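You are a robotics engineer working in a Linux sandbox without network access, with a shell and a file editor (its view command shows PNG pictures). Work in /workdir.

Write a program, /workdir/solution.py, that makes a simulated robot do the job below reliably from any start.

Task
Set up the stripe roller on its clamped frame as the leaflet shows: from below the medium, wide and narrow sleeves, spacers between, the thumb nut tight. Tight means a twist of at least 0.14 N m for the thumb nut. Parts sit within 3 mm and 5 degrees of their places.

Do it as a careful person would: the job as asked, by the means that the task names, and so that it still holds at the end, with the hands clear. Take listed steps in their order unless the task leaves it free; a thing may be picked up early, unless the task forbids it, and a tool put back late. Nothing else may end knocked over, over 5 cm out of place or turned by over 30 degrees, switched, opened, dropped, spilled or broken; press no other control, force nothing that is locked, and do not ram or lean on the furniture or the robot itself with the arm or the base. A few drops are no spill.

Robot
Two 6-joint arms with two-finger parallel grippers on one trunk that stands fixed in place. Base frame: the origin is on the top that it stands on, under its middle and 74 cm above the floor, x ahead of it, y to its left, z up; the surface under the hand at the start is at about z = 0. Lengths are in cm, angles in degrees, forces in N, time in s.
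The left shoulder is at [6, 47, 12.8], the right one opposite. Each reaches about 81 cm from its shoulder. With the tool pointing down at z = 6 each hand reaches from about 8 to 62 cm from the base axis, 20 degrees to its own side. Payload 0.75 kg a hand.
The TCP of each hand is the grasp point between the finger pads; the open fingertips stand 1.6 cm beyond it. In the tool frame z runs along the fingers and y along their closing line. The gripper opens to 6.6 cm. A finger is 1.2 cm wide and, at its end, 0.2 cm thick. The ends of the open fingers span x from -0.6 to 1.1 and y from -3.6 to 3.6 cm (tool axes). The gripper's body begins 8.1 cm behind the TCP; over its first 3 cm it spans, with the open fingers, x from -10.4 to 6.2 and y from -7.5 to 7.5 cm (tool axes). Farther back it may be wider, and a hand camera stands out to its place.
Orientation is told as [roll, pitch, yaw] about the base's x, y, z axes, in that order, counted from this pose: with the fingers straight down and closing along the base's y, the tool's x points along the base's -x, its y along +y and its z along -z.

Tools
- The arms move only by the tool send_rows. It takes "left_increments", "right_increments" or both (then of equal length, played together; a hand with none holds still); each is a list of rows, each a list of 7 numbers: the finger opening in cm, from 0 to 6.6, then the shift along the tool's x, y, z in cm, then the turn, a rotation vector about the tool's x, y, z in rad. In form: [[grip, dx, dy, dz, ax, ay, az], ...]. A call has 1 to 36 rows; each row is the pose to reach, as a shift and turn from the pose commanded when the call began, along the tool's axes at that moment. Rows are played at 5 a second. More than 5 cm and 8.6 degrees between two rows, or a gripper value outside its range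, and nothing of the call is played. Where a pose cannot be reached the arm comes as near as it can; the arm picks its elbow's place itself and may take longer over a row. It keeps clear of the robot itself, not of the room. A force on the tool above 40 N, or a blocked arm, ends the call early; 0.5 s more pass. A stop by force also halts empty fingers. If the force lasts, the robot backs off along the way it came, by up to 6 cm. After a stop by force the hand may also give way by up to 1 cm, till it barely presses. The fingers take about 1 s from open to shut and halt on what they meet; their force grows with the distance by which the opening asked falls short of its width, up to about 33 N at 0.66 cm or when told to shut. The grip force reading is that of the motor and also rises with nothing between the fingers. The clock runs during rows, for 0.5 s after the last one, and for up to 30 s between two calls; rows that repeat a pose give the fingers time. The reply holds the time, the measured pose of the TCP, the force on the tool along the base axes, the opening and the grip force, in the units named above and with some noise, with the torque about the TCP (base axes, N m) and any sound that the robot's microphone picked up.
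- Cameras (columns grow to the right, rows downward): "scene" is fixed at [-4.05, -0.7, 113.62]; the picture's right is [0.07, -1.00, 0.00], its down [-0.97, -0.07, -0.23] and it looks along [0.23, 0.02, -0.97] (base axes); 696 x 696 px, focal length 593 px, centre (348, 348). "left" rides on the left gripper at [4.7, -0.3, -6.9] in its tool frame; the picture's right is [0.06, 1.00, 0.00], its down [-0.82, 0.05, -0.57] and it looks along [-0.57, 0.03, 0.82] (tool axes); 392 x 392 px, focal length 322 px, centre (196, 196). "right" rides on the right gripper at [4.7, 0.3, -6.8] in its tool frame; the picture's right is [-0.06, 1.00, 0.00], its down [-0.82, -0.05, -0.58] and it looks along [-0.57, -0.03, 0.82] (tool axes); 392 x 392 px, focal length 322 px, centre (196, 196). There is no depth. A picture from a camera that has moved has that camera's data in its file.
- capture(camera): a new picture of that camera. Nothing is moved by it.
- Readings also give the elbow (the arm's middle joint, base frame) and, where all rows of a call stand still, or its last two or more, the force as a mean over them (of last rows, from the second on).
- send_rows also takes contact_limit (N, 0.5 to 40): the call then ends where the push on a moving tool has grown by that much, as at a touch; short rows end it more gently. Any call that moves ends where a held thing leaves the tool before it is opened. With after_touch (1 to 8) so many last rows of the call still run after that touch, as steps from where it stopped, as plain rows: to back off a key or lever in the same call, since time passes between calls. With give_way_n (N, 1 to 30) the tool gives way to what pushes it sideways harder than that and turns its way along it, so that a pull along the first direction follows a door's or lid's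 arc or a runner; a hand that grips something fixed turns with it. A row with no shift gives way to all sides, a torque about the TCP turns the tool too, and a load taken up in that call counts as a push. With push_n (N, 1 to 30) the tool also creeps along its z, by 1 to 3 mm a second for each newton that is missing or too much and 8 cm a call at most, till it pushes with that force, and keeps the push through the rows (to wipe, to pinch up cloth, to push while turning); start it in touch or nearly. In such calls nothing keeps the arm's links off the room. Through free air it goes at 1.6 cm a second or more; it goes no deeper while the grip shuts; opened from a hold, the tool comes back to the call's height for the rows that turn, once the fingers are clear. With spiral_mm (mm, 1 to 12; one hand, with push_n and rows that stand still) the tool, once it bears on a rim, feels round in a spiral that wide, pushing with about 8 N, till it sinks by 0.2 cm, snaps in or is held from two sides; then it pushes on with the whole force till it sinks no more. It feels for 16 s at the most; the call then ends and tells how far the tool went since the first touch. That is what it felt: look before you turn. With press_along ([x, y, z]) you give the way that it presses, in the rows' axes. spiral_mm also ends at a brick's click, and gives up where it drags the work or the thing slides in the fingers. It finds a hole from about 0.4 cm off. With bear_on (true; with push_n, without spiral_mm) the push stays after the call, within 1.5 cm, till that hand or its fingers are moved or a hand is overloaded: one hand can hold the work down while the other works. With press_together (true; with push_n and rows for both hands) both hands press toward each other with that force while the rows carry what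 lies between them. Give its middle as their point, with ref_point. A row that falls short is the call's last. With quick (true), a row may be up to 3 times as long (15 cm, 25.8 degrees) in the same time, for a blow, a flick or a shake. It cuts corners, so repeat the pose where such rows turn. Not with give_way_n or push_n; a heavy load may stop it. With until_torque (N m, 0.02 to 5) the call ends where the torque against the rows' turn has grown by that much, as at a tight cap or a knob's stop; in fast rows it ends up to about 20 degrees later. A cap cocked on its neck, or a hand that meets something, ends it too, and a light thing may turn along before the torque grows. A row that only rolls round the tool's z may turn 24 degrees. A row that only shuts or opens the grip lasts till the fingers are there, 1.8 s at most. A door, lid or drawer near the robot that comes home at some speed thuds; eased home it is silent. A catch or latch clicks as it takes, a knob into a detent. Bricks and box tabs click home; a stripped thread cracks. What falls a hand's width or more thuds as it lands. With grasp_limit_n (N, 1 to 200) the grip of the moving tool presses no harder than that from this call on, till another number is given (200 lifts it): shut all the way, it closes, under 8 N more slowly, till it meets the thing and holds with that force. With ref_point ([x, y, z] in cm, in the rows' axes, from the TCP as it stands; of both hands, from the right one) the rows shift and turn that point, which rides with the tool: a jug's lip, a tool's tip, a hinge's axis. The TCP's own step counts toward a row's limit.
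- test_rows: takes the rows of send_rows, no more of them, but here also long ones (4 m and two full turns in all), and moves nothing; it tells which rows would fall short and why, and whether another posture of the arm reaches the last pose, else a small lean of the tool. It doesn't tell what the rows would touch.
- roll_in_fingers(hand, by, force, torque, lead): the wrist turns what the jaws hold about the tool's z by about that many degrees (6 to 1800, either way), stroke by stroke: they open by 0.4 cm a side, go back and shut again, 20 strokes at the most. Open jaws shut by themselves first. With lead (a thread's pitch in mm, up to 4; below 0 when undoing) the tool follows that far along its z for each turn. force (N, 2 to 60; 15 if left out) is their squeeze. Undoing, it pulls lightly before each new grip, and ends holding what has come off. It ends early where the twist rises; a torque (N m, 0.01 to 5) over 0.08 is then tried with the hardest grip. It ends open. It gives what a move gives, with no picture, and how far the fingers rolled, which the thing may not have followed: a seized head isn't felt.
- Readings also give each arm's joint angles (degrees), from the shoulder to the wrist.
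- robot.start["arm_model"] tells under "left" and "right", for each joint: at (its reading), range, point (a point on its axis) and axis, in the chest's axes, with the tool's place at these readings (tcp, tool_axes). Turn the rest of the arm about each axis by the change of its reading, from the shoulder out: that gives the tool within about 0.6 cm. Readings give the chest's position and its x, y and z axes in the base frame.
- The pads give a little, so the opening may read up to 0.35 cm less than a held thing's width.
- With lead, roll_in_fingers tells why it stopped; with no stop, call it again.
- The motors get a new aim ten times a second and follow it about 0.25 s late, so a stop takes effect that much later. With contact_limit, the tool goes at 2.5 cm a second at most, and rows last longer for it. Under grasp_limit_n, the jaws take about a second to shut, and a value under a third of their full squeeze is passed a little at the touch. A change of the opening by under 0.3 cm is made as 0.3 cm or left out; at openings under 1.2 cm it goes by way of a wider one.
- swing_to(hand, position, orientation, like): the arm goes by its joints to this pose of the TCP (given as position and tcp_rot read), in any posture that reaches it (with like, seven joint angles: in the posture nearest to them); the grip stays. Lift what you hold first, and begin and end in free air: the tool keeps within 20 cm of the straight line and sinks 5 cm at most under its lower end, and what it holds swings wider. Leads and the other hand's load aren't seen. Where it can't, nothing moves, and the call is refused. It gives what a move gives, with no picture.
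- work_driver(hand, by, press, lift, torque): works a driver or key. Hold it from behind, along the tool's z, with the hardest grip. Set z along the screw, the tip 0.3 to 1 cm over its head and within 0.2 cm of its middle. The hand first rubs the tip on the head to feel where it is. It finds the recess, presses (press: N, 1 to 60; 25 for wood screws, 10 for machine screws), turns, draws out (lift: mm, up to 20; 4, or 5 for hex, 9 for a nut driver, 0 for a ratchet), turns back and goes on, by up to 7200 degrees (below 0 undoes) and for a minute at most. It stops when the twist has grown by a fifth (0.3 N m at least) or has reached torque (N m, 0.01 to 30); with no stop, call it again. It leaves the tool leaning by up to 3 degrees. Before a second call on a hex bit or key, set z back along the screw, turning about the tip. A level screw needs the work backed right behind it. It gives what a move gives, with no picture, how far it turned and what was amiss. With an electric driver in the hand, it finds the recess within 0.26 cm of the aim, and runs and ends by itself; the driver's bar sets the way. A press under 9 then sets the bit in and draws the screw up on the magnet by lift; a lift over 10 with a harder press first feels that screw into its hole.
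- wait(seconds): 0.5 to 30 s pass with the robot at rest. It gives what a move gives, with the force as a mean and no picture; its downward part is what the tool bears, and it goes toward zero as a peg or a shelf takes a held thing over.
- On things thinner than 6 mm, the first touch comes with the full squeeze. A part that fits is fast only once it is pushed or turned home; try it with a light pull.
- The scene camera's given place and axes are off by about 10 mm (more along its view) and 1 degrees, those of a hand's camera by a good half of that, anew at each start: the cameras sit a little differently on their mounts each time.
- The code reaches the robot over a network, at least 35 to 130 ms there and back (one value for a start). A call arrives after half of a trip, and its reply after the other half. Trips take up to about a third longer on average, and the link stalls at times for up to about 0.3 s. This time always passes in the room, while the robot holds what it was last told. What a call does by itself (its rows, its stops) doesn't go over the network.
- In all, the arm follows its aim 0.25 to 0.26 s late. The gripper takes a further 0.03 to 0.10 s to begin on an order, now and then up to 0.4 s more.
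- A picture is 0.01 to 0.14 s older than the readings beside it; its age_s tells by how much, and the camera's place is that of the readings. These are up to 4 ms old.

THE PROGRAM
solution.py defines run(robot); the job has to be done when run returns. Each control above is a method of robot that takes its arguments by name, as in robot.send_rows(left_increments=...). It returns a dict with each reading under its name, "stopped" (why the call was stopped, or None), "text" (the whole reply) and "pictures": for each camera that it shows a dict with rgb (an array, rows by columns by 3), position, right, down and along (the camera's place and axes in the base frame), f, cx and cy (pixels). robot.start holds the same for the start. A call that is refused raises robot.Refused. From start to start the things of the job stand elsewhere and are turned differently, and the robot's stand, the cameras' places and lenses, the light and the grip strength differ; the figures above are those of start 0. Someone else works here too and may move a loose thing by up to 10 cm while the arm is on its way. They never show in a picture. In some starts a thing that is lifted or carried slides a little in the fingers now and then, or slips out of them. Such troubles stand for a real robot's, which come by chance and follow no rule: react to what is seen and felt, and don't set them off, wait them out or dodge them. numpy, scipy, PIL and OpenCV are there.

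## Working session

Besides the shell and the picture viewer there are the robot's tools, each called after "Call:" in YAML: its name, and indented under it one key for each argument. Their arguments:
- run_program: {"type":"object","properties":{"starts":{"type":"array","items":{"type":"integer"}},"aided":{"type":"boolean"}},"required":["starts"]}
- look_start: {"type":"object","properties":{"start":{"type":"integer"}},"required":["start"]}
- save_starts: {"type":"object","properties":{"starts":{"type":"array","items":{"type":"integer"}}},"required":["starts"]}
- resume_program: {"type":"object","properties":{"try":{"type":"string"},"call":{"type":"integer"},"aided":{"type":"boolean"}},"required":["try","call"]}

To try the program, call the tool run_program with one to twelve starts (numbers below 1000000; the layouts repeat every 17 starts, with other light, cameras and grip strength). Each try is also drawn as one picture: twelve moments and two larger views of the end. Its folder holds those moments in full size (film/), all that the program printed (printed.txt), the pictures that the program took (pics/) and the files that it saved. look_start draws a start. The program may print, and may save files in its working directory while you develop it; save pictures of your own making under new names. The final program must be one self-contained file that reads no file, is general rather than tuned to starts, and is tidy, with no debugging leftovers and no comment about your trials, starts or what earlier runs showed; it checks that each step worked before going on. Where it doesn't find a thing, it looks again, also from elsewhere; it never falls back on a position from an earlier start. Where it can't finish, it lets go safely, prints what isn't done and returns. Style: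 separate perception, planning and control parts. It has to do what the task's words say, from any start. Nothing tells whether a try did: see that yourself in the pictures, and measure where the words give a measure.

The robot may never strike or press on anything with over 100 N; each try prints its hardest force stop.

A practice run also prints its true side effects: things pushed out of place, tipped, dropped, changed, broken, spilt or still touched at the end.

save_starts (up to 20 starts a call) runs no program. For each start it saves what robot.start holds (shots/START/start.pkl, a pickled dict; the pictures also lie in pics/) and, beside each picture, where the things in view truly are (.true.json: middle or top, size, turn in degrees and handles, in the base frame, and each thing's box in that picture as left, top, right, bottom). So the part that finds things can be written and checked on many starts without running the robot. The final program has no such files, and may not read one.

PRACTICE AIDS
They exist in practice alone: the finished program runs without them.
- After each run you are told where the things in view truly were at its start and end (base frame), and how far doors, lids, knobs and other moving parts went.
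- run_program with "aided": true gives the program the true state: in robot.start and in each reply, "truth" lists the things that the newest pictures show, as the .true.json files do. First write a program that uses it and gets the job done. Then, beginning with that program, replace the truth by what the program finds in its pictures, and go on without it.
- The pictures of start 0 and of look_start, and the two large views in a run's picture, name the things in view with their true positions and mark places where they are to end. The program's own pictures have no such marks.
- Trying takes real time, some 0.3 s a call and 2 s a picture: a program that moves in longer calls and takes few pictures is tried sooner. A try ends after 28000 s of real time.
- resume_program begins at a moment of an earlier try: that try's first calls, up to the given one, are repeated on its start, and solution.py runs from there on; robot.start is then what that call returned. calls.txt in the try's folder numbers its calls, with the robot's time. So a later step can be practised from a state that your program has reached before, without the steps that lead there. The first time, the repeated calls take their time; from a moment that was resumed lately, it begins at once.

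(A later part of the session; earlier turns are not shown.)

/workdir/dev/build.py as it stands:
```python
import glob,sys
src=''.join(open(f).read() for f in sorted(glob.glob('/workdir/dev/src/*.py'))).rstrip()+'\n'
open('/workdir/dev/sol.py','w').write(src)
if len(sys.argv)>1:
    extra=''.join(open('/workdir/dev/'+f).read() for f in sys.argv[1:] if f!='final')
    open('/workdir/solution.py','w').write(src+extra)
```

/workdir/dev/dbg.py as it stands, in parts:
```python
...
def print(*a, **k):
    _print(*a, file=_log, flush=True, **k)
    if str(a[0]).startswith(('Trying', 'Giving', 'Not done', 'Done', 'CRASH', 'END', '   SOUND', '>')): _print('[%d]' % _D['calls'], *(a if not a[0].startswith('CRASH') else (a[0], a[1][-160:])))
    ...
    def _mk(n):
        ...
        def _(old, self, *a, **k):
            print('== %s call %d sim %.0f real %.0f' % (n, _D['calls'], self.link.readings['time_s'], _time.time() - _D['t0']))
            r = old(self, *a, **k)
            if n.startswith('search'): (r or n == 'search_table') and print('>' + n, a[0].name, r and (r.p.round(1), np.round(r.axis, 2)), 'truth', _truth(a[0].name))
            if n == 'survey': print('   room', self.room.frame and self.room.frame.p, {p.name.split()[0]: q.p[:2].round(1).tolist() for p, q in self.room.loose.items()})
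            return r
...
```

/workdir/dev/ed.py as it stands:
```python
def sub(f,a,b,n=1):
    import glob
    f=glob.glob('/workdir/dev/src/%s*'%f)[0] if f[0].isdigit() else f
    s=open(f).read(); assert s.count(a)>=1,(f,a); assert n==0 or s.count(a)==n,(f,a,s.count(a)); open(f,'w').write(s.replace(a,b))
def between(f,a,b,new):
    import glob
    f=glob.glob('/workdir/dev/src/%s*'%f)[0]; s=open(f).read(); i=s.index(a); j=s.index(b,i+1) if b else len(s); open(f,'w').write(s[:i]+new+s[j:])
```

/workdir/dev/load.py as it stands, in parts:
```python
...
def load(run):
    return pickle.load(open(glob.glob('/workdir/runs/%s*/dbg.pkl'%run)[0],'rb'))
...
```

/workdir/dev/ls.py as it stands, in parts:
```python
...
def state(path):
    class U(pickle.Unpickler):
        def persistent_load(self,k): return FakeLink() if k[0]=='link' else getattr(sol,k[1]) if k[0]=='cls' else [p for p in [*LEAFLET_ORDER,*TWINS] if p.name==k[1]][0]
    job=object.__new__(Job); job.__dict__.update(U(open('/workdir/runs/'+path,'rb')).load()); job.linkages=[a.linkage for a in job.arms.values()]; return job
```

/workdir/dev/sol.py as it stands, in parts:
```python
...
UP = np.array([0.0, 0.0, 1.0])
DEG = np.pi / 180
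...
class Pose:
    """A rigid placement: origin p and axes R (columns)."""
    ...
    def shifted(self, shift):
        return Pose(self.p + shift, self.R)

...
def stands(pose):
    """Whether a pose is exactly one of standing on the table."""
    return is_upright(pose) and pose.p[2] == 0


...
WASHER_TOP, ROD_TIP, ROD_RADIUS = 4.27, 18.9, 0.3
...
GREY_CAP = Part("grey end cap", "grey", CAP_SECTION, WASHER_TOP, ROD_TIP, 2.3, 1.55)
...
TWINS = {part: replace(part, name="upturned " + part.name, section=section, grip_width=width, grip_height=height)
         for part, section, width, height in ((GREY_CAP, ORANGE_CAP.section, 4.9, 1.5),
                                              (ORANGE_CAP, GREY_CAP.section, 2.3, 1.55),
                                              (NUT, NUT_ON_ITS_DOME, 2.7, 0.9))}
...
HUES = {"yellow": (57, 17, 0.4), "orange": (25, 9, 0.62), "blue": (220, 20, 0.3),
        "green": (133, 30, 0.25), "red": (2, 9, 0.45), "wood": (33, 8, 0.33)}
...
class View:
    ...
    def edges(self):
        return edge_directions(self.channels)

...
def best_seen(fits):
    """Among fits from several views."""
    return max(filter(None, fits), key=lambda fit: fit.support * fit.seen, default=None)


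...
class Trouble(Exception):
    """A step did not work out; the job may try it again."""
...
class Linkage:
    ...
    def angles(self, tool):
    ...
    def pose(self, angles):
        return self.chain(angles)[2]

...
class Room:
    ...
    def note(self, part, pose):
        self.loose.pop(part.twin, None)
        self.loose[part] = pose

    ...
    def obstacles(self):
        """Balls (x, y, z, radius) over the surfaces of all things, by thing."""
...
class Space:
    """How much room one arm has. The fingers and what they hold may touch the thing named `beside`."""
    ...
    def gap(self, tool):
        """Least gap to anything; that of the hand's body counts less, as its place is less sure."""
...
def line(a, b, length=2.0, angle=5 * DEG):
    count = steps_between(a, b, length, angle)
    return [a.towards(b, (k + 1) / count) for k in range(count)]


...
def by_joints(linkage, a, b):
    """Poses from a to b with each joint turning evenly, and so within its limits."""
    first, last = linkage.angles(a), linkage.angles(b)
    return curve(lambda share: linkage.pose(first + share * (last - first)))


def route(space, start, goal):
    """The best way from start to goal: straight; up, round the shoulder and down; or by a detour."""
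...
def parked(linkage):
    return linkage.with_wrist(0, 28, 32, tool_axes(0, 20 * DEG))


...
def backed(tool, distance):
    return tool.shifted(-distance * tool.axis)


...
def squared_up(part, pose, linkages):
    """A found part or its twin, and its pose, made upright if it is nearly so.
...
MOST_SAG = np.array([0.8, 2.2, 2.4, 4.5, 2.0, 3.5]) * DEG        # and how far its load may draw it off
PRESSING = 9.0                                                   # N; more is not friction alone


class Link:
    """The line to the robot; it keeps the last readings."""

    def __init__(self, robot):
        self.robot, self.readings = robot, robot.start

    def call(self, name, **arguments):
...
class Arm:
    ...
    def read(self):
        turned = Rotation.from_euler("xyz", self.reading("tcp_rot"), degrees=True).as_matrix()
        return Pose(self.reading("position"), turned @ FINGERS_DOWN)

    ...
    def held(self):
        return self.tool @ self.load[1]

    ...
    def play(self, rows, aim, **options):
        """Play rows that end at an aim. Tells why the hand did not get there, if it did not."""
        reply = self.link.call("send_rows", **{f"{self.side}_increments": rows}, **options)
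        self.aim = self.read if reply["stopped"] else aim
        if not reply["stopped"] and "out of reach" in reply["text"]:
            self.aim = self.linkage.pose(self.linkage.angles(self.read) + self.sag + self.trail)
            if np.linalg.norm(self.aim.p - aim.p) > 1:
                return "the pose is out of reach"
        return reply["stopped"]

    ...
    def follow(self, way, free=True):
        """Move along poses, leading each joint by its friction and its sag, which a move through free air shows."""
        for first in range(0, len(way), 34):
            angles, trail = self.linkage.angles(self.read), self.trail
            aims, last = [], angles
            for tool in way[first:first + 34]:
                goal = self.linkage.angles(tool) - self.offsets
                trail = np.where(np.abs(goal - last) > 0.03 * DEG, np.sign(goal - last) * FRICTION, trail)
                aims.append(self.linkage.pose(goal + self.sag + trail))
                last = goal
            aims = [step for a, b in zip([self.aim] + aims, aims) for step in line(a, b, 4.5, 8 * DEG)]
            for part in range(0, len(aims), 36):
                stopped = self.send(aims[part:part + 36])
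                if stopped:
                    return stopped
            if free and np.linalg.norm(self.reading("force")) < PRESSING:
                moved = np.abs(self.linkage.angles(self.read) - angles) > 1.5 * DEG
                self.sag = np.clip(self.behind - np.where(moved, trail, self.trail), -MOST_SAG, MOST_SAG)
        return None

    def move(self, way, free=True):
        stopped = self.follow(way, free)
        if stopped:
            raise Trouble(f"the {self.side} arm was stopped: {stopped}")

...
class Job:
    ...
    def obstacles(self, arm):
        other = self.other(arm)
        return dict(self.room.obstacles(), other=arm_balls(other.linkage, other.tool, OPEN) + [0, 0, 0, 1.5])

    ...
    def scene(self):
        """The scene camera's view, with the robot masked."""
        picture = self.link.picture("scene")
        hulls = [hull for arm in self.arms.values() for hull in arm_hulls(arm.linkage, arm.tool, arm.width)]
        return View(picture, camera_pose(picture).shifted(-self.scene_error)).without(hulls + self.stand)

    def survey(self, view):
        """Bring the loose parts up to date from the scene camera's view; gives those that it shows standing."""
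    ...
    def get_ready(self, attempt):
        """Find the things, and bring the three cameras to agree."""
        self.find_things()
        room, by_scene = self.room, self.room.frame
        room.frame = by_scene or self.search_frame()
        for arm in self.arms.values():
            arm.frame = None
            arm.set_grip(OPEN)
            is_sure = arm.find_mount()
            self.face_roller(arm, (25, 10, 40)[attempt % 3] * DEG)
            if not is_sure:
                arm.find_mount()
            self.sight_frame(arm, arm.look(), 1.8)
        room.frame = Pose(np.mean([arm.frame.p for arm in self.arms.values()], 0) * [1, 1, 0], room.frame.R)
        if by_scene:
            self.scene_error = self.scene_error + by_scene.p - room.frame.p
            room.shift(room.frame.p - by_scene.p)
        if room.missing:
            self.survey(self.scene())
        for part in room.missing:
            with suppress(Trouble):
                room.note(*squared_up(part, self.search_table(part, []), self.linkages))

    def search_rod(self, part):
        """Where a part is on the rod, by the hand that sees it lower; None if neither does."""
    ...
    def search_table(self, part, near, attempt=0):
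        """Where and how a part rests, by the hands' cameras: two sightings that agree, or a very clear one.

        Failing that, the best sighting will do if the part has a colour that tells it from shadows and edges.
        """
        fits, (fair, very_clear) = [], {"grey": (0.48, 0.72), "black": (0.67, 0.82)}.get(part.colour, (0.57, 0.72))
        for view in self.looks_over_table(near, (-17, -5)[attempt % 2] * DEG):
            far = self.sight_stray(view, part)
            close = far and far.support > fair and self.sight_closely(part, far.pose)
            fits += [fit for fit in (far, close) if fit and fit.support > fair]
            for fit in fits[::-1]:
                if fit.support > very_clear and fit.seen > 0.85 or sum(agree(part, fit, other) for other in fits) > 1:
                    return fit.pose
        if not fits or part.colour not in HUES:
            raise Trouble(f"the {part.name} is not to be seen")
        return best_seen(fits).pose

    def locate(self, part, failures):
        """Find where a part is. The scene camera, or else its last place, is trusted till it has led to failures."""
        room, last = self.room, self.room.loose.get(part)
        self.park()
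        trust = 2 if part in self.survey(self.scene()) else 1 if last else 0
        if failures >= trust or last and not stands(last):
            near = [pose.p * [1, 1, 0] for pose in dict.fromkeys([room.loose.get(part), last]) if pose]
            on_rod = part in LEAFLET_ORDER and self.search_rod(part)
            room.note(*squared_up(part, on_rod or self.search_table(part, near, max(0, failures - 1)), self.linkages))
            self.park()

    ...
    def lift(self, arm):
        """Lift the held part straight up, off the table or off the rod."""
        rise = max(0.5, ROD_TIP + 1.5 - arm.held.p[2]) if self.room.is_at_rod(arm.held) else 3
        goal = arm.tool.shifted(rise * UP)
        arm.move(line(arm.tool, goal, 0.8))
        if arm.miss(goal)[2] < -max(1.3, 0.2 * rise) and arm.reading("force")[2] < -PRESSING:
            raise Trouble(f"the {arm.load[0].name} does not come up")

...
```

```bash
cd /workdir/dev; cat src/50_planning.py | head -420
```

```text
# ======================================================================== planning: arm and room

class Trouble(Exception):
    """A step did not work out; the job may try it again."""


SETBACKS = (Trouble, ValueError, IndexError, cv2.error)     # the others come of pictures that show nothing to fit


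def gap_to_walls(points):
    return min((points[..., :2] - ROOM[0]).min(), (ROOM[1] - points[..., :2]).min())


class Linkage:
    """One arm's links. Its angles are swing, lift, elbow bend, forearm roll, wrist pitch and spin."""

    def __init__(self, model, chest):
        points = np.array([*model["point"], model["tcp"]]) + chest
        self.shoulder = points[1]
        self.upper, self.fore, self.hand = np.linalg.norm(np.diff(points[[1, 3, 5, 7]], axis=0), axis=1)
        self.inward = -np.sign(self.shoulder[1])

    def bearing(self, point):
        return np.arctan2(point[1] - self.shoulder[1], point[0] - self.shoulder[0])

    def wrist(self, tool):
        """Swing, level distance and rise from the shoulder to the wrist."""
        x, y, rise = tool.p - self.hand * tool.axis - self.shoulder
        return np.array([np.arctan2(y, x), np.hypot(x, y), rise])

    def with_wrist(self, swing, away, rise, axes):
        return Pose(self.shoulder + away * heading(swing) + rise * UP + self.hand * axes[:, 2], axes)

    def angles(self, tool):
        swing, away, rise = self.wrist(tool)
        a, b = self.upper, self.fore
        bend = np.arccos(np.clip((away ** 2 + rise ** 2 - a * a - b * b) / (2 * a * b), -1, 1))
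        lift = np.arctan2(rise, away) + np.arctan2(b * np.sin(bend), a + b * np.cos(bend))
        w = (about_z(swing) @ about_y(np.pi / 2 - lift + bend)).T @ tool.R
        return np.array([swing, lift, bend, np.arctan2(w[1, 2], w[0, 2]),
                         np.arccos(np.clip(w[2, 2], -1, 1)), np.arctan2(w[2, 1], -w[2, 0])])

    def chain(self, angles):
        """Each joint's axis and a point on it, and the tool's pose."""
        swing, lift, bend, roll, pitch, spin = angles
        upper = about_z(swing) @ about_y(np.pi / 2 - lift)
        fore = upper @ about_y(bend) @ about_z(roll)
        tool = fore @ about_y(pitch) @ about_z(spin)
        elbow = self.shoulder + self.upper * upper[:, 2]
        wrist = elbow + self.fore * fore[:, 2]
        return (np.array([UP, -upper[:, 1], upper[:, 1], fore[:, 2], fore[:, 1], tool[:, 2]]),
                np.array([self.shoulder, self.shoulder, elbow, wrist, wrist, wrist]),
                Pose(wrist + self.hand * tool[:, 2], tool))

    def pose(self, angles):
        return self.chain(angles)[2]

    def ease(self, tool):
        """How far a pose is from the arm's limits, in about cm; below zero it is out of reach."""
        swing, away, rise = self.wrist(tool)
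        _, lift, _, roll, pitch, spin = self.angles(tool) / DEG
        elbow_corner = self.shoulder + self.upper * np.cos((lift + 11.3) * DEG) * heading(swing)
        swing *= self.inward / DEG
        degrees = min(swing + 50, 140 - swing, lift - 11, 130 - lift, 150 - abs(roll),
                      pitch - 18, 121 - pitch, 165 - abs(spin))
        return min(self.upper + self.fore - 0.15 - np.hypot(away, rise), away - 12, degrees / 4,
                   gap_to_walls(elbow_corner) - 5.5)


def lattice(corners, step):
    """Points over a parallelogram, its sides included."""
    a, b = corners[1] - corners[0], corners[3] - corners[0]
    u, v = (np.linspace(0, 1, int(np.linalg.norm(side) / step) + 2) for side in (a, b))
    return (corners[0] + u[:, None, None] * a + v[:, None] * b).reshape(-1, 3)


def balls(points, radius=0.0):
    return np.column_stack([points, np.full(len(points), radius)])


def box_balls(pose, box, step):
    corners = box_corners(*box)
    faces = ([1, 3, 7, 5], [0, 1, 3, 2], [4, 5, 7, 6], [0, 1, 5, 4], [2, 3, 7, 6], [0, 2, 6, 4])
    return balls(pose.place(np.unique(np.vstack([lattice(corners[f], step) for f in faces]).round(2), axis=0)))


def cylinder_balls(pose, radius, low, high):
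    rim = [radius * heading(a) for a in np.linspace(0, 2 * np.pi, max(12, int(4 * radius)), endpoint=False)]
    return balls(pose.place(np.vstack([rim + h * UP for h in np.linspace(low, high, int(high - low) + 2)])))


def rod_balls(start, end, radius):
    return balls(np.linspace(start, end, int(2 * np.linalg.norm(end - start) / max(radius, 1)) + 2), radius)


def arm_balls(linkage, tool, width):
    _, (shoulder, _, elbow, wrist, *_), _ = linkage.chain(linkage.angles(tool))
    return np.vstack([box_balls(tool, box, 2.5) for box in (*HAND_BOXES, *finger_boxes(width))]
                     + [rod_balls(shoulder, elbow, 6), rod_balls(elbow, wrist, LINK_RADIUS)])


def rod_hull(start, end, radius):
    ball = radius * unit(np.vstack([box_corners([-1] * 3, [1] * 3), np.eye(3), -np.eye(3)]))
    return np.vstack([start + ball, end + ball])


def arm_hulls(linkage, tool, width):
    _, (shoulder, _, elbow, wrist, *_), _ = linkage.chain(linkage.angles(tool))
    links = ((shoulder, elbow, 3.5), (elbow, elbow, 7.0), (elbow, wrist, 3.5), (wrist, wrist, 5.0))
    return ([rod_hull(*link) for link in links] + [tool.place(box_corners(*box)) for box in HAND_BOXES]
            + finger_hulls(tool, width))


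def stand_hulls(linkages):
    """The parts of the robot that do not move."""
    feet = [cylinder_hull(Pose(linkage.shoulder * [1, 1, 0]), *size) for linkage in linkages for size in ARM_FOOT]
    return feet + [cylinder_hull(Pose(), *TRUNK_FOOT), rod_hull(*MAST, 2.5), box_corners(*HEAD)]


@lru_cache(maxsize=None)
def finger_boxes(width):
    cuts = (0, 0.8, 1.8, 3, 4.5, 6.5, 9.7)
    pieces = [np.vstack([finger_slice(side, width, back) for back in backs])
              for side in (-1, 1) for backs in zip(cuts, cuts[1:])]
    return np.array([[np.maximum(piece.min(0), -3.0 - 9 * UP - [0, 9, 0]), piece.max(0)] for piece in pieces])


def gap_to_boxes(points, radii, boxes):
    if not len(points):
        return np.inf
    out = np.maximum(boxes[:, 0] - points[:, None], points[:, None] - boxes[:, 1])
    return (np.linalg.norm(np.maximum(out, 0), axis=2) + np.minimum(out.max(2), 0) - radii[:, None]).min()


def gap_to_segment(things, start, end):
    rest, along = things[:, :3] - start, unit(end - start)
    rest -= np.clip(rest @ along, 0, np.linalg.norm(end - start))[:, None] * along
    return (np.linalg.norm(rest, axis=1) - things[:, 3]).min()


@dataclass
class Room:
    """What is known to stand on the table."""
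    frame: Pose = None
    leaflet: Pose = None
    loose: dict = field(default_factory=dict)     # part: pose
    fitted: list = field(default_factory=list)

    def shift(self, by):
        """Move what only the scene camera has shown."""
        self.leaflet = self.leaflet and self.leaflet.shifted(by)
        self.loose = {part: pose.shifted(by * [1, 1, 0]) for part, pose in self.loose.items()}

    @property
    def missing(self):
        return [part for part in LEAFLET_ORDER if self.as_it_is(part) not in [*self.loose, *self.fitted]]

    def as_it_is(self, part):
        return part.twin if part.twin in self.loose else part

    def note(self, part, pose):
        self.loose.pop(part.twin, None)
        self.loose[part] = pose

    def note_fitted(self, part):
        del self.loose[part]
        self.fitted.append(part)

    def is_at_rod(self, pose):
        return pose.p[2] > WASHER_TOP - 1 and level_distance(pose, self.frame) < 3

    def is_taken(self, part, pose):
        """Whether another part of the same colour is known to be at a place."""
        return any(other is not part and other.colour == part.colour and level_distance(there, pose) < 3.5
                   for other, there in self.loose.items())

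    def hulls(self, boxes=(BOARD, POST, HANDLE)):
        """Corners of the things that hide or mimic loose parts in a picture."""
        hulls = [self.leaflet.place(leaflet_page())] if self.leaflet else []
        if self.frame:
            hulls += [self.frame.place(box_corners(*box)) for box in boxes]
            hulls += [part_hull(part, self.frame.shifted(part.seat * UP)) for part in self.fitted]
        return hulls

    def obstacles(self):
        """Balls (x, y, z, radius) over the surfaces of all things, by thing."""
        things = {part: cylinder_balls(pose, part.radius, 0, part.height) for part, pose in self.loose.items()}
        things["trunk"] = np.vstack([rod_balls(*MAST, 3.0), cylinder_balls(Pose(), *TRUNK_FOOT)])
        if self.leaflet:
            page = leaflet_page()
            back = page + [[LEAFLET_DEPTH, 0, 0], [LEAFLET_DEPTH, 0, 0], [0, 0, 0], [0, 0, 0]]
            things["leaflet"] = balls(self.leaflet.place(np.vstack([lattice(page, 2), lattice(back, 3)])), 1.0)
        if self.frame:
            things["frame"] = np.vstack([box_balls(self.frame, box, 1.2) for box in (BOARD, POST, HANDLE, *WIRES)])
            things["roller"] = np.vstack(
                [rod_balls(self.frame.place(2 * UP), self.frame.place((ROD_TIP - ROD_RADIUS) * UP), ROD_RADIUS)]
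                + [cylinder_balls(self.frame, part.radius, part.seat, part.seat + part.height) for part in self.fitted])
        return things


class Space:
    """How much room one arm has. The fingers and what they hold may touch the thing named `beside`."""

    def __init__(self, linkage, obstacles, width=OPEN, load=None, beside=None):
        foot = Pose(linkage.shoulder * [1, 1, 0])
        obstacles = dict(obstacles, foot=np.vstack([cylinder_balls(foot, *size) for size in FOOT_KEEP_OUT]))
        self.linkage = linkage
        self.balls = np.vstack(list(obstacles.values()))
        self.is_beside = np.concatenate([np.full(len(b), name == beside) for name, b in obstacles.items()])
        self.is_foot = np.concatenate([np.full(len(b), name == "foot") for name, b in obstacles.items()])
        self.fingers = finger_boxes(round(width, 1))
        self.load = load
        self.body = np.array(HAND_BOXES)
        self.corners = np.vstack([box_corners(*box) for box in HAND_BOXES])

    def gap(self, tool):
        """Least gap to anything; that of the hand's body counts less, as its place is less sure."""
        points, radii = tool.local(self.balls[:, :3]), self.balls[:, 3]
        near = np.linalg.norm(points + 9 * UP, axis=1) < 19 + radii
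        apart = near & ~self.is_beside
        corners = tool.place(self.corners)
        gaps = [gap_to_boxes(points[near], radii[near], self.body) - 0.4,
                gap_to_boxes(points[apart], radii[apart], self.fingers),
                corners[:, 2].min() - 0.4, gap_to_walls(corners)]
        if self.load:
            part, grip = self.load
            box = np.array([[[-part.radius, -part.radius, 0], [part.radius, part.radius, part.height]]])
            gaps.append(gap_to_boxes(grip.local(points[apart]), radii[apart], box))
        _, (_, _, elbow, wrist, *_), _ = self.linkage.chain(self.linkage.angles(tool))
        return min(*gaps, gap_to_segment(self.balls[~self.is_foot], elbow, wrist) - LINK_RADIUS)

    def merit(self, tools):
        """How good some poses are, by their room and reach; None if one will not do."""
        ease = min(self.linkage.ease(tool) for tool in tools)
        gap = min(self.gap(tool) for tool in tools) if ease > 0 else -1
        if gap < 0:
            return None
        return -1.5 * max(0, 1.5 - gap) ** 2 - 0.1 * max(0, 3 - gap) - 0.08 * max(0, 3 - ease) ** 2


# ======================================================================== planning: ways and poses

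STANDOFF = 10.0     # from where a hand first looks at what it is going to take
TILTS = {tilt: -0.0015 * (tilt - 28) ** 2 for tilt in (-40, -20, -12, 0, 12, 20, 28, 35, 42, 48, 60, 75, 90)}
LOOKOUTS = [np.array([x, y, 0.0]) for x, most in ((12, 27), (30, 45), (48, 45)) for y in range(-most, most + 1, 18)]


def steps_between(a, b, length, angle):
    return max(1, int(np.ceil(max(np.linalg.norm(b.p - a.p) / length,
                                  np.linalg.norm(turn_vector(b.R @ a.R.T)) / angle))))


def line(a, b, length=2.0, angle=5 * DEG):
    count = steps_between(a, b, length, angle)
    return [a.towards(b, (k + 1) / count) for k in range(count)]


def curve(at):
    """Poses along a curve that is given as a function of the share of the way."""
    count = sum(steps_between(at(s), at(s + 0.25), 2.8, 6 * DEG) for s in np.arange(4) / 4)
    return [at((k + 1) / count) for k in range(count)]


def arc(linkage, a, b):
    """Poses from a to b that swing round the shoulder."""
    start, end = linkage.wrist(a), linkage.wrist(b)
    first, last = Pose(start, about_z(-start[0]) @ a.R), Pose(end, about_z(-end[0]) @ b.R)

    def at(share):
        own = first.towards(last, share)
        return linkage.with_wrist(*own.p, about_z(own.p[0]) @ own.R)

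    return curve(at)


def by_joints(linkage, a, b):
    """Poses from a to b with each joint turning evenly, and so within its limits."""
    first, last = linkage.angles(a), linkage.angles(b)
    return curve(lambda share: linkage.pose(first + share * (last - first)))


def route(space, start, goal):
    """The best way from start to goal: straight; up, round the shoulder and down; or by a detour."""
    linkage = space.linkage

    def raised(tool, level, pull):
        swing, away, rise = linkage.wrist(tool)
        higher = rise + max(0, level - tool.p[2])
        most = np.sqrt(max((linkage.upper + linkage.fore - 1.5) ** 2 - higher ** 2, 0))
        away = min(away, most) if higher > rise else away
        return [linkage.with_wrist(swing, r, higher, tool.R) for r in (away, max(away - pull, min(away, 20)))]

    def ways():
        yield line(start, goal)
        for pull, level in product((0, 10, 22), (0, 18, 24, 30, 36)):
            (a, b), (d, c) = raised(start, level, pull), raised(goal, level, pull)
            yield line(start, a) + line(a, b) + arc(linkage, b, c) + line(c, d) + line(d, goal)
        dice = np.random.default_rng(0)
        for count in range(300):
            if lowest < 12 + count / 2:
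                return
            a, c = (backed(tool, dice.uniform(0, 8)).shifted(dice.uniform(0, 16) * dice.random() * UP)
                    for tool in (start, goal))
            swing = by_joints if count % 2 else arc
            direct = swing(linkage, a, c)
            b = direct[dice.integers(len(direct))].shifted([*dice.normal(0, 6, 2), dice.uniform(0, 10)])
            yield line(start, a) + swing(linkage, a, b) + swing(linkage, b, c) + line(c, goal)

    if space.gap(goal) < -0.8 or linkage.ease(goal) < -0.8:
        raise Trouble("the arm has no room where it has to go")
    ends = min(space.gap(start), space.gap(goal))
    least_ease = min(0, linkage.ease(start), linkage.ease(goal)) - 0.1
    least_height = min(start.p[2], goal.p[2], 6) - 0.5
    best, lowest = None, np.inf
    for way in ways():
        cost = 0.15 * len(way)
        for tool in way:
            if cost >= lowest:
                break
            gap = space.gap(tool)
            blocked = gap < min(ends, 0.3) - 0.3 or linkage.ease(tool) < least_ease or tool.p[2] < least_height
            cost += np.inf if blocked else max(0, 3 - gap) ** 2 + 20 * max(0, 1 - gap) ** 2
        if cost < lowest:
            best, lowest = way, cost
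    if best is None:
        raise Trouble("there is no free way for the arm")
    return best


def parked(linkage):
    return linkage.with_wrist(0, 28, 32, tool_axes(0, 20 * DEG))


def grasp(part, pose, azimuth, tilt):
    """The tool's pose that pinches a part; both angles count as if it stood. The nut is taken on the wrist's axis."""
    axes = tool_axes(azimuth, tilt)
    tip = FINGERTIP * UP if part is NUT and abs(tilt) < 11 * DEG else FINGERTIP
    return pose @ Pose(part.grip_height * UP - axes @ tip, axes)


def setting_down(part, grip, place, axes):
    """The tool's pose, with given axes, that holds a part at a grip on a place, or as low over it as it can."""
    tool = Pose(resting(part, place, axes @ grip.axis).p - axes @ grip.p, axes)
    lowest = min(tool.place(box_corners(*box))[:, 2].min() for box in HAND_BOXES)
    return tool.shifted(max(0, 1.2 - lowest) * UP)


def backed(tool, distance):
    return tool.shifted(-distance * tool.axis)


def aimed(mount, point, azimuth, tilt, distance):
    """The tool's pose that has its camera look at a point from a distance."""
    axes = tool_axes(azimuth, tilt)
    return Pose(point - axes @ mount.place(distance * UP), axes)


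def best_of(options, judge):
    """The (merit, choice) of the best among (bonus, option) pairs, or None.

    The judge gives an option's (merit, choice), where merit is 0 at best, or None if it will not do.
    """
    best = None
    for bonus, option in sorted(options, key=lambda pair: -pair[0]):
        if best and best[0] >= bonus - 0.03:
            break
        verdict = judge(option)
        if verdict and verdict[0] is not None and (not best or verdict[0] + bonus > best[0]):
            best = verdict[0] + bonus, verdict[1]
    return best


def azimuths(linkage, point, most):
    """Directions for the hand at a point, with a bonus for those in line with the arm."""
    return [(-0.35 * aside ** 2, linkage.bearing(point) + aside) for aside in np.arange(-most, most + 1, 10) * DEG]


def squared_up(part, pose, linkages):
    """A found part or its twin, and its pose, made upright if it is nearly so.

    That end counts as the top which is higher or, if the part lies, nearer to an arm.
    """
    middle, axis = part.middle(pose), pose.axis
    to_arm = min((linkage.shoulder - middle for linkage in linkages), key=np.linalg.norm)
    if axis @ (UP + 0.3 * unit(to_arm * [1, 1, 0])) < 0:
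        part, axis = part.twin, -axis
    if angle_between(axis, UP) > 8 * DEG:
        return part, Pose(middle - part.height / 2 * axis, turn_onto(UP, axis))
    foot = middle - part.height / 2 * UP
    return part, Pose(foot * [1, 1, foot[2] > BOARD[1][2] / 2])


def plan_pick(linkage, obstacles, part, pose, tilt, failed=()):
    """Merit and azimuth of the best way to take a part from a pose, or to put it there, unlike plans that failed."""
    space = Space(linkage, obstacles, part.opening, beside=part)

    def judge(azimuth):
        tool = grasp(part, pose, azimuth, tilt)
        slant = abs(tool.R[2, 1])
        if tool.place(FINGERTIP)[2] - slant * part.opening / 2 < 0.3:
            return None
        merit = space.merit([backed(tool, d) for d in (0, 2, 5, STANDOFF)] + [tool.shifted(h * UP) for h in (3, 8)])
        return None if merit is None else (merit - 4 * slant, azimuth)

    def malus(azimuth):
        return sum(angle_between(heading(azimuth), heading(plan.pick_azimuth)) < 25 * DEG for plan in failed)

    return best_of([(bonus - malus(azimuth), azimuth) for bonus, azimuth in azimuths(linkage, pose.p, 170)], judge)


def lowest_release(space, seat, tool_at):
    """The lowest height over its seat down to which the hand can follow a part along the rod."""
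    for height in np.arange(seat, ROD_TIP, 0.5)[::-1]:
        tool = tool_at(height)
        if space.linkage.ease(tool) < 0 or min(space.gap(tool), space.gap(backed(tool, 3))) < 0.6:
            return height + 0.5
    return seat


def plan_fitting(linkage, obstacles, part, frame, tilt):
```

View /workdir/runs/043_start134/film.png

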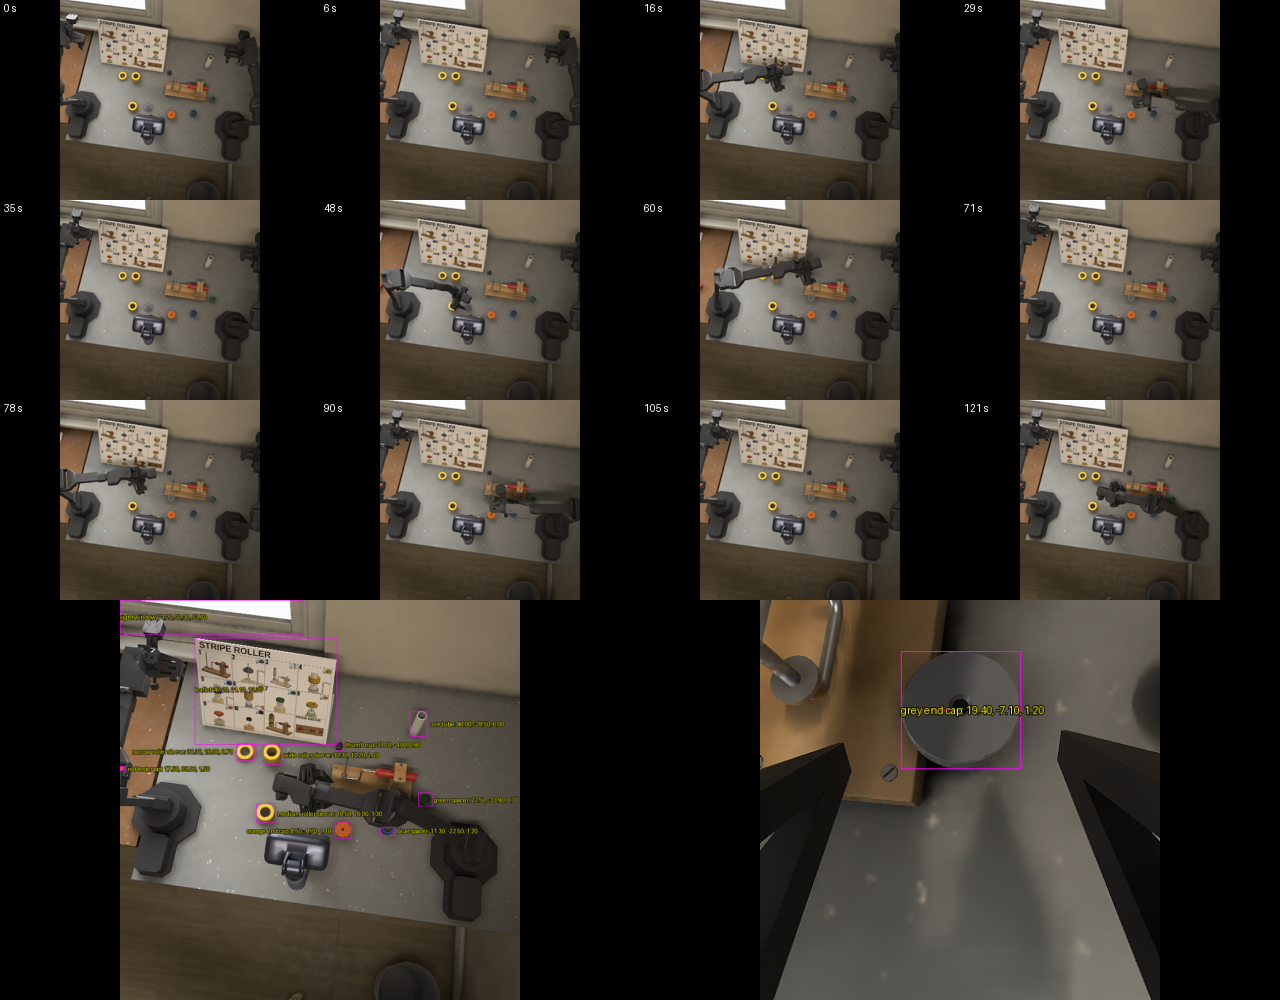

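```bash
cd /workdir/dev; cat ls.py; ls ../runs/043_start134/state; cat > t29.py <<'E'
import pickle,numpy as np
np.set_printoptions(precision=1,suppress=True,linewidth=200)
D=pickle.load(open('/workdir/runs/043_start134/dbg.pkl','rb'))
for m in D['moves'][-3:]: print(m['call'],np.degrees(m['q1']),np.degrees(m['goal']),np.degrees(m['a1']))
s=pickle.load(open('/workdir/shots/0/start.pkl','rb')); print(s['arm_model']['right']['range'])
E
python3 t29.py; sed -n 420,620p src/50_planning.py
```

```text
import pickle, sol
from sol import *
np.set_printoptions(precision=2,suppress=True,linewidth=200)
class FakeLink: readings=None
def state(path):
    class U(pickle.Unpickler):
        def persistent_load(self,k): return FakeLink() if k[0]=='link' else getattr(sol,k[1]) if k[0]=='cls' else [p for p in [*LEAFLET_ORDER,*TWINS] if p.name==k[1]][0]
    job=object.__new__(Job); job.__dict__.update(U(open('/workdir/runs/'+path,'rb')).load()); job.linkages=[a.linkage for a in job.arms.values()]; return job
000.pkl
003.pkl
014.pkl
028.pkl
035.pkl
48 [ 82.9  35.8  39.8 -17.  112.3 -17.8] [ 83.   35.9  40.1 -16.9 112.2 -18.1] [ 82.6  37.8  40.4 -16.1 112.1 -17.7]
50 [ 80.8  20.9  27.3 -19.7 125.2 -23.7] [ 80.7  17.3  24.2 -20.8 128.3 -25.3] [ 80.3  21.7  26.7 -18.8 125.  -23.5]
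52 [ 80.8  20.8  27.2 -19.8 125.3 -23.7] [ 81.9   9.7   0.1 -24.5 140.4 -30.8] [ 80.9  21.6  26.6 -18.9 125.1 -23.5]
[[-175.0, 175.0], [-104.0, 70.0], [0.0, 0.0], [2.0, 178.0], [-175.0, 175.0], [-105.0, 126.0], [-175.0, 175.0]]
def plan_fitting(linkage, obstacles, part, frame, tilt):
    """Merit and azimuth of the best way to put a part on the rod."""
    space = Space(linkage, obstacles, part.release, beside="roller")

    def judge(azimuth):
        def tool_at(height):
            return grasp(part, Pose(frame.place(height * UP)), azimuth, tilt)

        merit = space.merit([tool_at(ROD_TIP + (0.5 if part is NUT else 1.5)), tool_at(part.entry)])
        if merit is None or part is NUT and linkage.ease(tool_at(ROD_TIP + 0.5)) < 1.9:
            return None
        fall = lowest_release(space, part.seat, tool_at) - part.seat
        return (merit - 0.2 * fall, azimuth) if fall <= max(0, part.entry - part.seat - 4) else None

    return best_of(azimuths(linkage, frame.p, 60), judge)


def plan_watch(linkage, mount, obstacles, point, other_azimuth=None, nearest=18, best_tilt=42 * DEG):
    """A pose from which a hand's camera sees a point from the side, if asked across another view."""
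    space = Space(linkage, obstacles)
    screens = np.vstack([thing for name, thing in obstacles.items() if name not in ("roller", "other")])
    screens = screens[np.linalg.norm((screens[:, :3] - point)[:, :2], axis=1) > 4]

    def judge(tool):
        merit = space.merit([tool]) if tool.p[2] > 4 else None
        sight = gap_to_segment(screens, point, tool.place(mount.p))
        return None if merit is None else (merit - 0.3 * np.clip(3 - sight, 0, 3) ** 2, tool)

    options = [(bonus - 0.08 * distance - 3 * (tilt - best_tilt) ** 2
                + (0 if other_azimuth is None else 1.5 * abs(np.sin(azimuth - other_azimuth))),
                aimed(mount, point, azimuth, tilt, distance))
               for (bonus, azimuth), tilt, distance
               in product(azimuths(linkage, point, 50), np.array([-10, 10, 22, 32, 42, 50]) * DEG,
                          nearest + np.array([0, 3, 7]))]
    best = best_of(options, judge)
    if not best:
        raise Trouble("there is no place to watch the rod from")
    return best[1]


@dataclass
class Plan:
    """Which hand takes a part and how it stands at both ends; the second is the rod, or a place on the table."""
    side: str
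    tilt: float
    pick_azimuth: float
    put_azimuth: float
    place: np.ndarray = None
    tipping: float = None   # the hand's tilt there, if the part is to fall over


def leans(sides, tilts, failed):
    """Hands and tilts, with each tilt's bonus and a malus for what plans that failed had."""
    return [(bonus - sum(0.4 + 0.6 * (plan.tilt == tilt * DEG) for plan in failed if plan.side == side),
             (side, tilt * DEG)) for side in sides for tilt, bonus in tilts.items()]


def tilts_for(part):
    """Tilts in degrees for putting a part on the rod, with a bonus for the handiest.

    The wrist turns the nut, and has to be near upright for it.
    """
    if part is NUT:
        return {tilt: -0.5 * tilt for tilt in range(11)}
    return {tilt: bonus for tilt, bonus in TILTS.items() if -20 <= tilt <= 42}


def best_fitting(arms, room, part, failed):
    """Merit and plan of the best way to put a part on the rod, wherever it comes from."""
    others = {name: thing for name, thing in room.obstacles().items() if name is not part}

    def judge(option):
        side, tilt = option
        put = plan_fitting(arms[side].linkage, others, part, arms[side].frame, tilt)
        return put and (put[0], Plan(side, tilt, put[1], put[1]))

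    best = best_of(leans(arms, tilts_for(part), failed), judge)
    if not best:
        raise Trouble(f"no hand can put the {part.name} on the rod")
    return best


def plan_part(arms, room, part, failed, choosy):
    """The plan that takes a part straight to the rod; None if there is none or, when choosy, no good one."""
    obstacles = room.obstacles()
    others = {name: thing for name, thing in obstacles.items() if name is not part}

    def judge(option):
        side, tilt = option
        linkage = arms[side].linkage
        put = plan_fitting(linkage, others, part, arms[side].frame, tilt)
        pick = put and plan_pick(linkage, obstacles, part, room.loose[part], tilt, failed)
        return pick and (pick[0] + put[0], Plan(side, tilt, pick[1], put[1]))

    best = best_of(leans(arms, tilts_for(part), failed), judge)
    ideal = choosy and part is NUT and best_fitting(arms, room, part, failed)
    return best[1] if best and not (ideal and best[0] < ideal[0] - 1.5) else None


def free_spots(obstacles):
    """Places on the table, with a bonus for the roomy ones."""
    things = np.vstack(list(obstacles.values()))
    spots = [np.array([x, y, 0.0]) for x, y in product(range(10, 46, 4), range(-28, 29, 4)) if abs(y) < 10 + x * 0.8]
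    return [(0.2 * min(10, np.linalg.norm((things[:, :3] - spot)[:, :2], axis=1).min()) - 0.02 * abs(spot[1]), spot)
            for spot in spots]


def plan_setting_down(linkage, obstacles, holding):
    """Merit, and place and azimuth, at which a hand can set its part down; `holding` gives its pose for them."""
    space = Space(linkage, obstacles)

    def judge(option):
        tool = holding(*option)
        return space.merit([tool, tool.shifted(5 * UP), backed(tool, 7)]), option

    return best_of([(roomy + bonus, (spot, azimuth)) for roomy, spot in free_spots(obstacles)
                    for bonus, azimuth in azimuths(linkage, spot, 150)[::3]], judge)


def tippings(part):
    """The hand's tilts, in degrees, when it takes an upturned part and when it lets go of it.

    A cap is let go well past its side. The nut would topple either way, and is laid on its side first.
    """
    if part.twin is NUT:
        return {50: -40, -40: 50, 105: -45, 125: -45, -95: 58, -120: 58}
    return {60: -57, -47: 70, 75: -48, -65: 60, 100: -45, -90: 58}


def plan_tipping(arms, room, part, failed):
    """The plan that takes an upturned part and sets it down leaning so far that it falls over; or None."""
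    obstacles, ends = room.obstacles(), tippings(part)
    others = {name: thing for name, thing in obstacles.items() if name is not part}

    def judge(option):
        side, tilt = option
        linkage, tipping = arms[side].linkage, ends[round(tilt / DEG)] * DEG
        grip = grasp(part, Pose(), 0, tilt).inverse()
        pick = plan_pick(linkage, obstacles, part, room.loose[part], tilt, failed)
        put = pick and plan_setting_down(
            linkage, others, lambda spot, azimuth: setting_down(part, grip, spot, tool_axes(azimuth, tipping)))
        return put and (pick[0] + put[0] - 2, Plan(side, tilt, pick[1], put[1][1], put[1][0], tipping))

    best = best_of(leans(arms, {tilt: 0.03 * abs(tilt - end) for tilt, end in ends.items()}, failed), judge)


def plan_relay(arms, room, part, failed):
    """The plan that stands a part where it can be taken to the rod from or be tipped over; or None."""
    obstacles, pose = room.obstacles(), room.loose[part]
    others = {name: thing for name, thing in obstacles.items() if name is not part}
    spots = free_spots(obstacles if stands(pose) else others)
    if part in LEAFLET_ORDER:
        fitting = best_fitting(arms, room, part, failed)[1]
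        takers = [(0, (fitting.side, fitting.tilt))]
    else:
        takers = leans(arms, dict.fromkeys(list(tippings(part))[:2], 0), [])

    @lru_cache(maxsize=None)
    def take_from(*spot):
        return best_of(takers, lambda taker: plan_pick(arms[taker[0]].linkage, others, part, Pose(spot), taker[1]))

    def judge(option):
        side, tilt = option
        linkage = arms[side].linkage
        pick = plan_pick(linkage, obstacles, part, pose, tilt, failed)

        def judge_spot(spot):
            take = take_from(*spot)
            put = take and plan_pick(linkage, others, part, Pose(spot), tilt)
            return put and (take[0] + put[0], Plan(side, tilt, pick[1], put[1], spot))

        best = pick and best_of(spots, judge_spot)
        return best and (pick[0] + best[0] - 2, best[1])

    best = best_of(leans(arms, TILTS, failed), judge)


def plan_next(arms, room, part, failed, choosy):
    """The next plan for a part. If none fits one that lies, the room is told to count its other end as the top."""
    for _ in range(2):
        thing = room.as_it_is(part)
        pose = room.loose[thing]
        if thing is NUT and room.is_at_rod(pose):
            return best_fitting(arms, room, part, failed)[1]
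        plan = plan_part(arms, room, part, failed, choosy) if thing is part else plan_tipping(arms, room, thing, failed)
        plan = plan or plan_relay(arms, room, thing, failed)
        if plan:
            return plan
        if pose.axis[2] > 0.5:
            break
        room.note(thing.twin, thing.overturned(pose))
    raise Trouble(f"no hand can take the {part.name} from where it is")
```

```bash
cd /workdir/runs; python3 - <<'E'
import glob,re,os
n=0
for f in sorted(glob.glob('0[2-4]*_start*/log.txt')):
    run=f.split('/')[0]
    if int(run[:3])<24: continue
    L=open(f).read().split('\n'); n+=1
    part=None; sl=[]
    for i,l in enumerate(L):
        m=re.match(r'PLAN (.*?) plan_',l)
        if m: part=m.group(1)
        if 'send_rows stopped' in l and 'left the tool' in l: sl.append((part,re.search(r'row (\d+)',l).group(1),L[i+1].split()[3] if len(L[i+1].split())>3 else ''))
    if sl: print(run,sl,[l[:50] for l in L if l.startswith(('Done','Not done'))])
print(n)
E
```

```text
024_start15 [(None, '5', 'travel')] ['Done.']
025_start4 [(None, '2', '->')] []
026_start16 [(None, '3', 'travel')] ['Done: all parts are on the rod and the thumb nut i']
029_start19 [(None, '19', '0.00'), (None, '24', '0.01')] ['Done: all parts are on the rod and the thumb nut i']
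029_start22 [(None, '19', 'travel')] ['Not done: the narrow sleeve is not to be seen. Sti']
029_start23 [(None, '4', 'lift'), (None, '15', 'travel'), (None, '19', '-0.02')] ['Done: all parts are on the rod and the thumb nut i']
029_start25 [(None, '17', 'travel')] ['Done: all parts are on the rod and the thumb nut i']
035_start22 [(None, '14', 'travel')] ['Done: all parts are on the rod and the thumb nut i']
035_start29 [(None, '20', 'travel')] ['Not done: no hand can take the grey end cap from w']
035_start34 [(None, '9', 'travel')] ['Not done: the orange end cap is not where it was. ']
035_start35 [(None, '4', 'lift')] ['Done: all parts are on the rod and the thumb nut i']
035_start36 [(None, '19', '0.01')] ['Done: all parts are on the rod and the thumb nut i']
035_start38 [(None, '10', 'travel')] ['Done: all parts are on the rod and the thumb nut i']
035_start46 [(None, '4', 'lift'), (None, '4', 'lift'), (None, '11', 'travel'), (None, '2', '->')] ['Not done: the thumb nut does not take the thread. ']
035_start57 [(None, '7', 'travel'), (None, '18', '0.03'), (None, '24', '0.02')] ['Done: all parts are on the rod and the thumb nut i']
038_start6 [('orange end cap', '4', 'lift')] []
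039_start29 [('grey end cap', '13', 'travel'), ('green spacer', '7', 'travel')] ['Done: all parts are on the rod and the thumb nut i']
039_start34 [('narrow sleeve', '8', 'travel'), ('thumb nut', '3', 'nut_holds')] ['Done: all parts are on the rod and the thumb nut i']
041_start104 [('thumb nut', '16', '0.06')] ['Done: all parts are on the rod and the thumb nut i']
041_start105 [('narrow sleeve', '1', 'settle')] ['Done: all parts are on the rod and the thumb nut i']
041_start108 [('thumb nut', '23', '0.02'), ('thumb nut', '18', '-0.04')] ['Done: all parts are on the rod and the thumb nut i']
041_start109 [('grey end cap', '2', 'settle')] ['Not done: the grey end cap is not where it was. St']
041_start111 [('thumb nut', '18', '-0.04')] ['Done: all parts are on the rod and the thumb nut i']
042_start121 [('grey end cap', '12', 'travel'), ('narrow sleeve', '10', 'travel')] ['Done: all parts are on the rod and the thumb nut i']
042_start122 [('thumb nut', '24', '-0.02')] ['Done: all parts are on the rod and the thumb nut i']
042_start123 [('green spacer', '10', 'travel'), ('thumb nut', '22', '-0.01')] ['Done: all parts are on the rod and the thumb nut i']
042_start124 [('narrow sleeve', '22', '<lambda>'), ('narrow sleeve', '8', 'travel')] ['Done: all parts are on the rod and the thumb nut i']
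042_start125 [('blue spacer', '14', '<lambda>'), ('blue spacer', '4', 'lift'), ('thumb nut', '18', '-0.01')] ['Done: all parts are on the rod and the thumb nut i']
043_start130 [('core tube', '12', '<lambda>')] ['Done: all parts are on the rod and the thumb nut i']
043_start131 [('grey end cap', '13', 'travel'), ('narrow sleeve', '10', 'travel')] ['Done: all parts are on the rod and the thumb nut i']
043_start137 [('narrow sleeve', '8', 'travel')] ['Done: all parts are on the rod and the thumb nut i']
88
```

```bash
cd /workdir/dev; cat > e.py <<'E'
from ed import *
sub('50','''            yield line(start, a) + swing(linkage, a, b) + swing(linkage, b, c) + line(c, goal)
''','''            yield line(start, a) + swing(linkage, a, b) + swing(linkage, b, c) + line(c, goal)
        for lift, bend in product((5, 10, 20, 30), (0, -8, 8, 20)):     # these get away from a joint's limit
            a = linkage.pose(linkage.angles(start) + np.array([0, lift, bend, 0, 0, 0]) * DEG)
            for c in (goal, backed(goal, 6), goal.shifted(10 * UP)):
                yield by_joints(linkage, start, a) + by_joints(linkage, a, c) + line(c, goal)
''')
E
python3 e.py; python3 build.py; python3 lint.py; cat > t29.py <<'E'
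from ls import *
import time
job=state('043_start134/state/035.pkl'); arm=job.arms['right']; L=arm.linkage
job.room.loose.pop(GREY_CAP,None); job.room.loose[TWINS[GREY_CAP]]=Pose([20.1,-7.4,0.2])
for q in ([80.8,20.8,27.2,-19.8,125.3,-23.7],[80.8,20.8,27.2,-19.8,125.9,-23.7],[80.8,22,30,-19.8,125.9,-23.7]):
    tool=L.pose(np.radians(q)+arm.offsets)
    sp=Space(L,job.room.obstacles()); t=time.time()
    w=route(sp,tool,parked(L)); print(len(w),time.time()-t,sp.gap(tool),[round(sp.gap(x),1) for x in w])
E
python3 t29.py
```

```text
unused top []
unused methods []
unknown attrs {'__dict__'}
long [] lines 2441
29 2.084838390350342 3.48718936407222 [np.float64(3.8), np.float64(3.7), np.float64(3.6), np.float64(3.3), np.float64(3.3), np.float64(4.3), np.float64(5.9), np.float64(16.0), np.float64(7.4), np.float64(7.8), np.float64(7.3), np.float64(7.5), np.float64(8.3), np.float64(9.7), np.float64(22.3), np.float64(20.8), np.float64(19.3), np.float64(17.6), np.float64(16.2), np.float64(15.1), np.float64(14.2), np.float64(13.6), np.float64(13.3), np.float64(13.3), np.float64(13.5), np.float64(11.8), np.float64(9.8), np.float64(8.0), np.float64(8.0)]
29 1.8888652324676514 3.5403977160314297 [np.float64(3.7), np.float64(3.7), np.float64(3.5), np.float64(3.3), np.float64(3.3), np.float64(4.3), np.float64(6.0), np.float64(16.0), np.float64(7.5), np.float64(7.8), np.float64(7.5), np.float64(7.6), np.float64(8.4), np.float64(9.7), np.float64(22.3), np.float64(20.9), np.float64(19.3), np.float64(17.6), np.float64(16.2), np.float64(15.1), np.float64(14.2), np.float64(13.6), np.float64(13.3), np.float64(13.3), np.float64(13.5), np.float64(11.8), np.float64(9.8), np.float64(8.0), np.float64(8.0)]
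29 1.8980028629302979 3.387835460024719 [np.float64(3.4), np.float64(3.3), np.float64(3.2), np.float64(2.9), np.float64(3.2), np.float64(4.1), np.float64(5.8), np.float64(8.0), np.float64(7.4), np.float64(7.9), np.float64(7.8), np.float64(7.9), np.float64(8.6), np.float64(9.7), np.float64(22.6), np.float64(21.1), np.float64(19.6), np.float64(17.9), np.float64(16.5), np.float64(15.3), np.float64(14.5), np.float64(13.8), np.float64(13.5), np.float64(13.4), np.float64(13.6), np.float64(11.8), np.float64(9.8), np.float64(8.0), np.float64(8.0)]
```

```bash
cd /workdir/dev; cat > e.py <<'E'
from ed import *
sub('70','''        for part in room.missing:
            with suppress(Trouble):
                room.note(*squared_up(part, self.search_table(part, []), self.linkages))
''','''        for part in room.missing:
            pose = self.search_table(part, [])
            if pose:
                room.note(*squared_up(part, pose, self.linkages))
''')
sub('70','''        Failing that, the best sighting will do if the part has a colour that tells it from shadows and edges.
''','''        Failing that, the best sighting if the part has a colour that tells it from shadows and edges; else None.
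''')
sub('70','''        if not fits or part.colour not in HUES:
            raise Trouble(f"the {part.name} is not to be seen")
        return best_seen(fits).pose
''','''        return best_seen(fits).pose if fits and part.colour in HUES else None
''')
sub('70','''        trust = 2 if part in self.survey(self.scene()) else 1 if last else 0
        if failures >= trust or last and not stands(last):
''','''        by_scene = part in self.survey(self.scene()) and room.loose[part]
        if failures >= (2 if by_scene else 1 if last else 0) or last and not stands(last):
''')
sub('70','''            room.note(*squared_up(part, on_rod or self.search_table(part, near, max(0, failures - 1)), self.linkages))
''','''            pose = on_rod or self.search_table(part, near, max(0, failures - 1)) or by_scene
            if not pose:
                raise Trouble(f"the {part.name} is not to be seen")
            room.note(*squared_up(part, pose, self.linkages))
''')
sub('70','''        """Lift the held part straight up, off the table or off the rod."""
        rise = max(0.5, ROD_TIP + 1.5 - arm.held.p[2]) if self.room.is_at_rod(arm.held) else 3
        goal = arm.tool.shifted(rise * UP)
        arm.move(line(arm.tool, goal, 0.8))
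''','''        """Lift the held part straight up, off the rod or off the table; from the table backwards will do too."""
        is_at_rod = self.room.is_at_rod(arm.held)
        rise = max(0.5, ROD_TIP + 1.5 - arm.held.p[2]) if is_at_rod else 3
        goal = arm.tool.shifted(rise * UP)
        try:
            arm.move(line(arm.tool, goal, 0.8))
        except OutOfReach:
            if is_at_rod:
                raise
            goal = backed(arm.tool, 4)
            arm.move(line(arm.tool, goal, 0.8))
''')
sub('60','''                return "the pose is out of reach"
''','''                return OUT_OF_REACH
''')
sub('60','''        if stopped:
            raise Trouble(f"the {self.side} arm was stopped: {stopped}")
''','''        if stopped:
            raise (OutOfReach if stopped == OUT_OF_REACH else Trouble)(f"the {self.side} arm was stopped: {stopped}")
''')
sub('60','''more is not friction alone


''','''more is not friction alone
OUT_OF_REACH = "the pose is out of reach"


class OutOfReach(Trouble):
    """The arm stopped short of a pose, at its limits or to keep clear of the robot."""


''')
E
python3 e.py; sed -i "s/if n.startswith('search'): (r or n == 'search_table') and print('>' + n, a\[0\].name, r and/if n.startswith('search'): (r or n == 'search_table') and print('>' + n, a[0].name, r and/" dbg.py; python3 build.py; python3 lint.py;  python3 build.py dbg.py ex3.py; grep -n "def locate" -A16 sol.py
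```

```text
unused top []
unused methods []
unknown attrs {'__dict__'}
long [] lines 2455
2044:    def locate(self, part, failures):
2045-        """Find where a part is. The scene camera, or else its last place, is trusted till it has led to failures."""
2046-        room, last = self.room, self.room.loose.get(part)
2047-        self.park()
2048-        by_scene = part in self.survey(self.scene()) and room.loose[part]
2049-        if failures >= (2 if by_scene else 1 if last else 0) or last and not stands(last):
2050-            near = [pose.p * [1, 1, 0] for pose in dict.fromkeys([room.loose.get(part), last]) if pose]
2051-            on_rod = part in LEAFLET_ORDER and self.search_rod(part)
2052-            pose = on_rod or self.search_table(part, near, max(0, failures - 1)) or by_scene
2053-            if not pose:
2054-                raise Trouble(f"the {part.name} is not to be seen")
2055-            room.note(*squared_up(part, pose, self.linkages))
2056-            self.park()
2057-
2058-    # ---- taking a part
2059-
2060-    def check_identity(self, part, view, guess, score):
```

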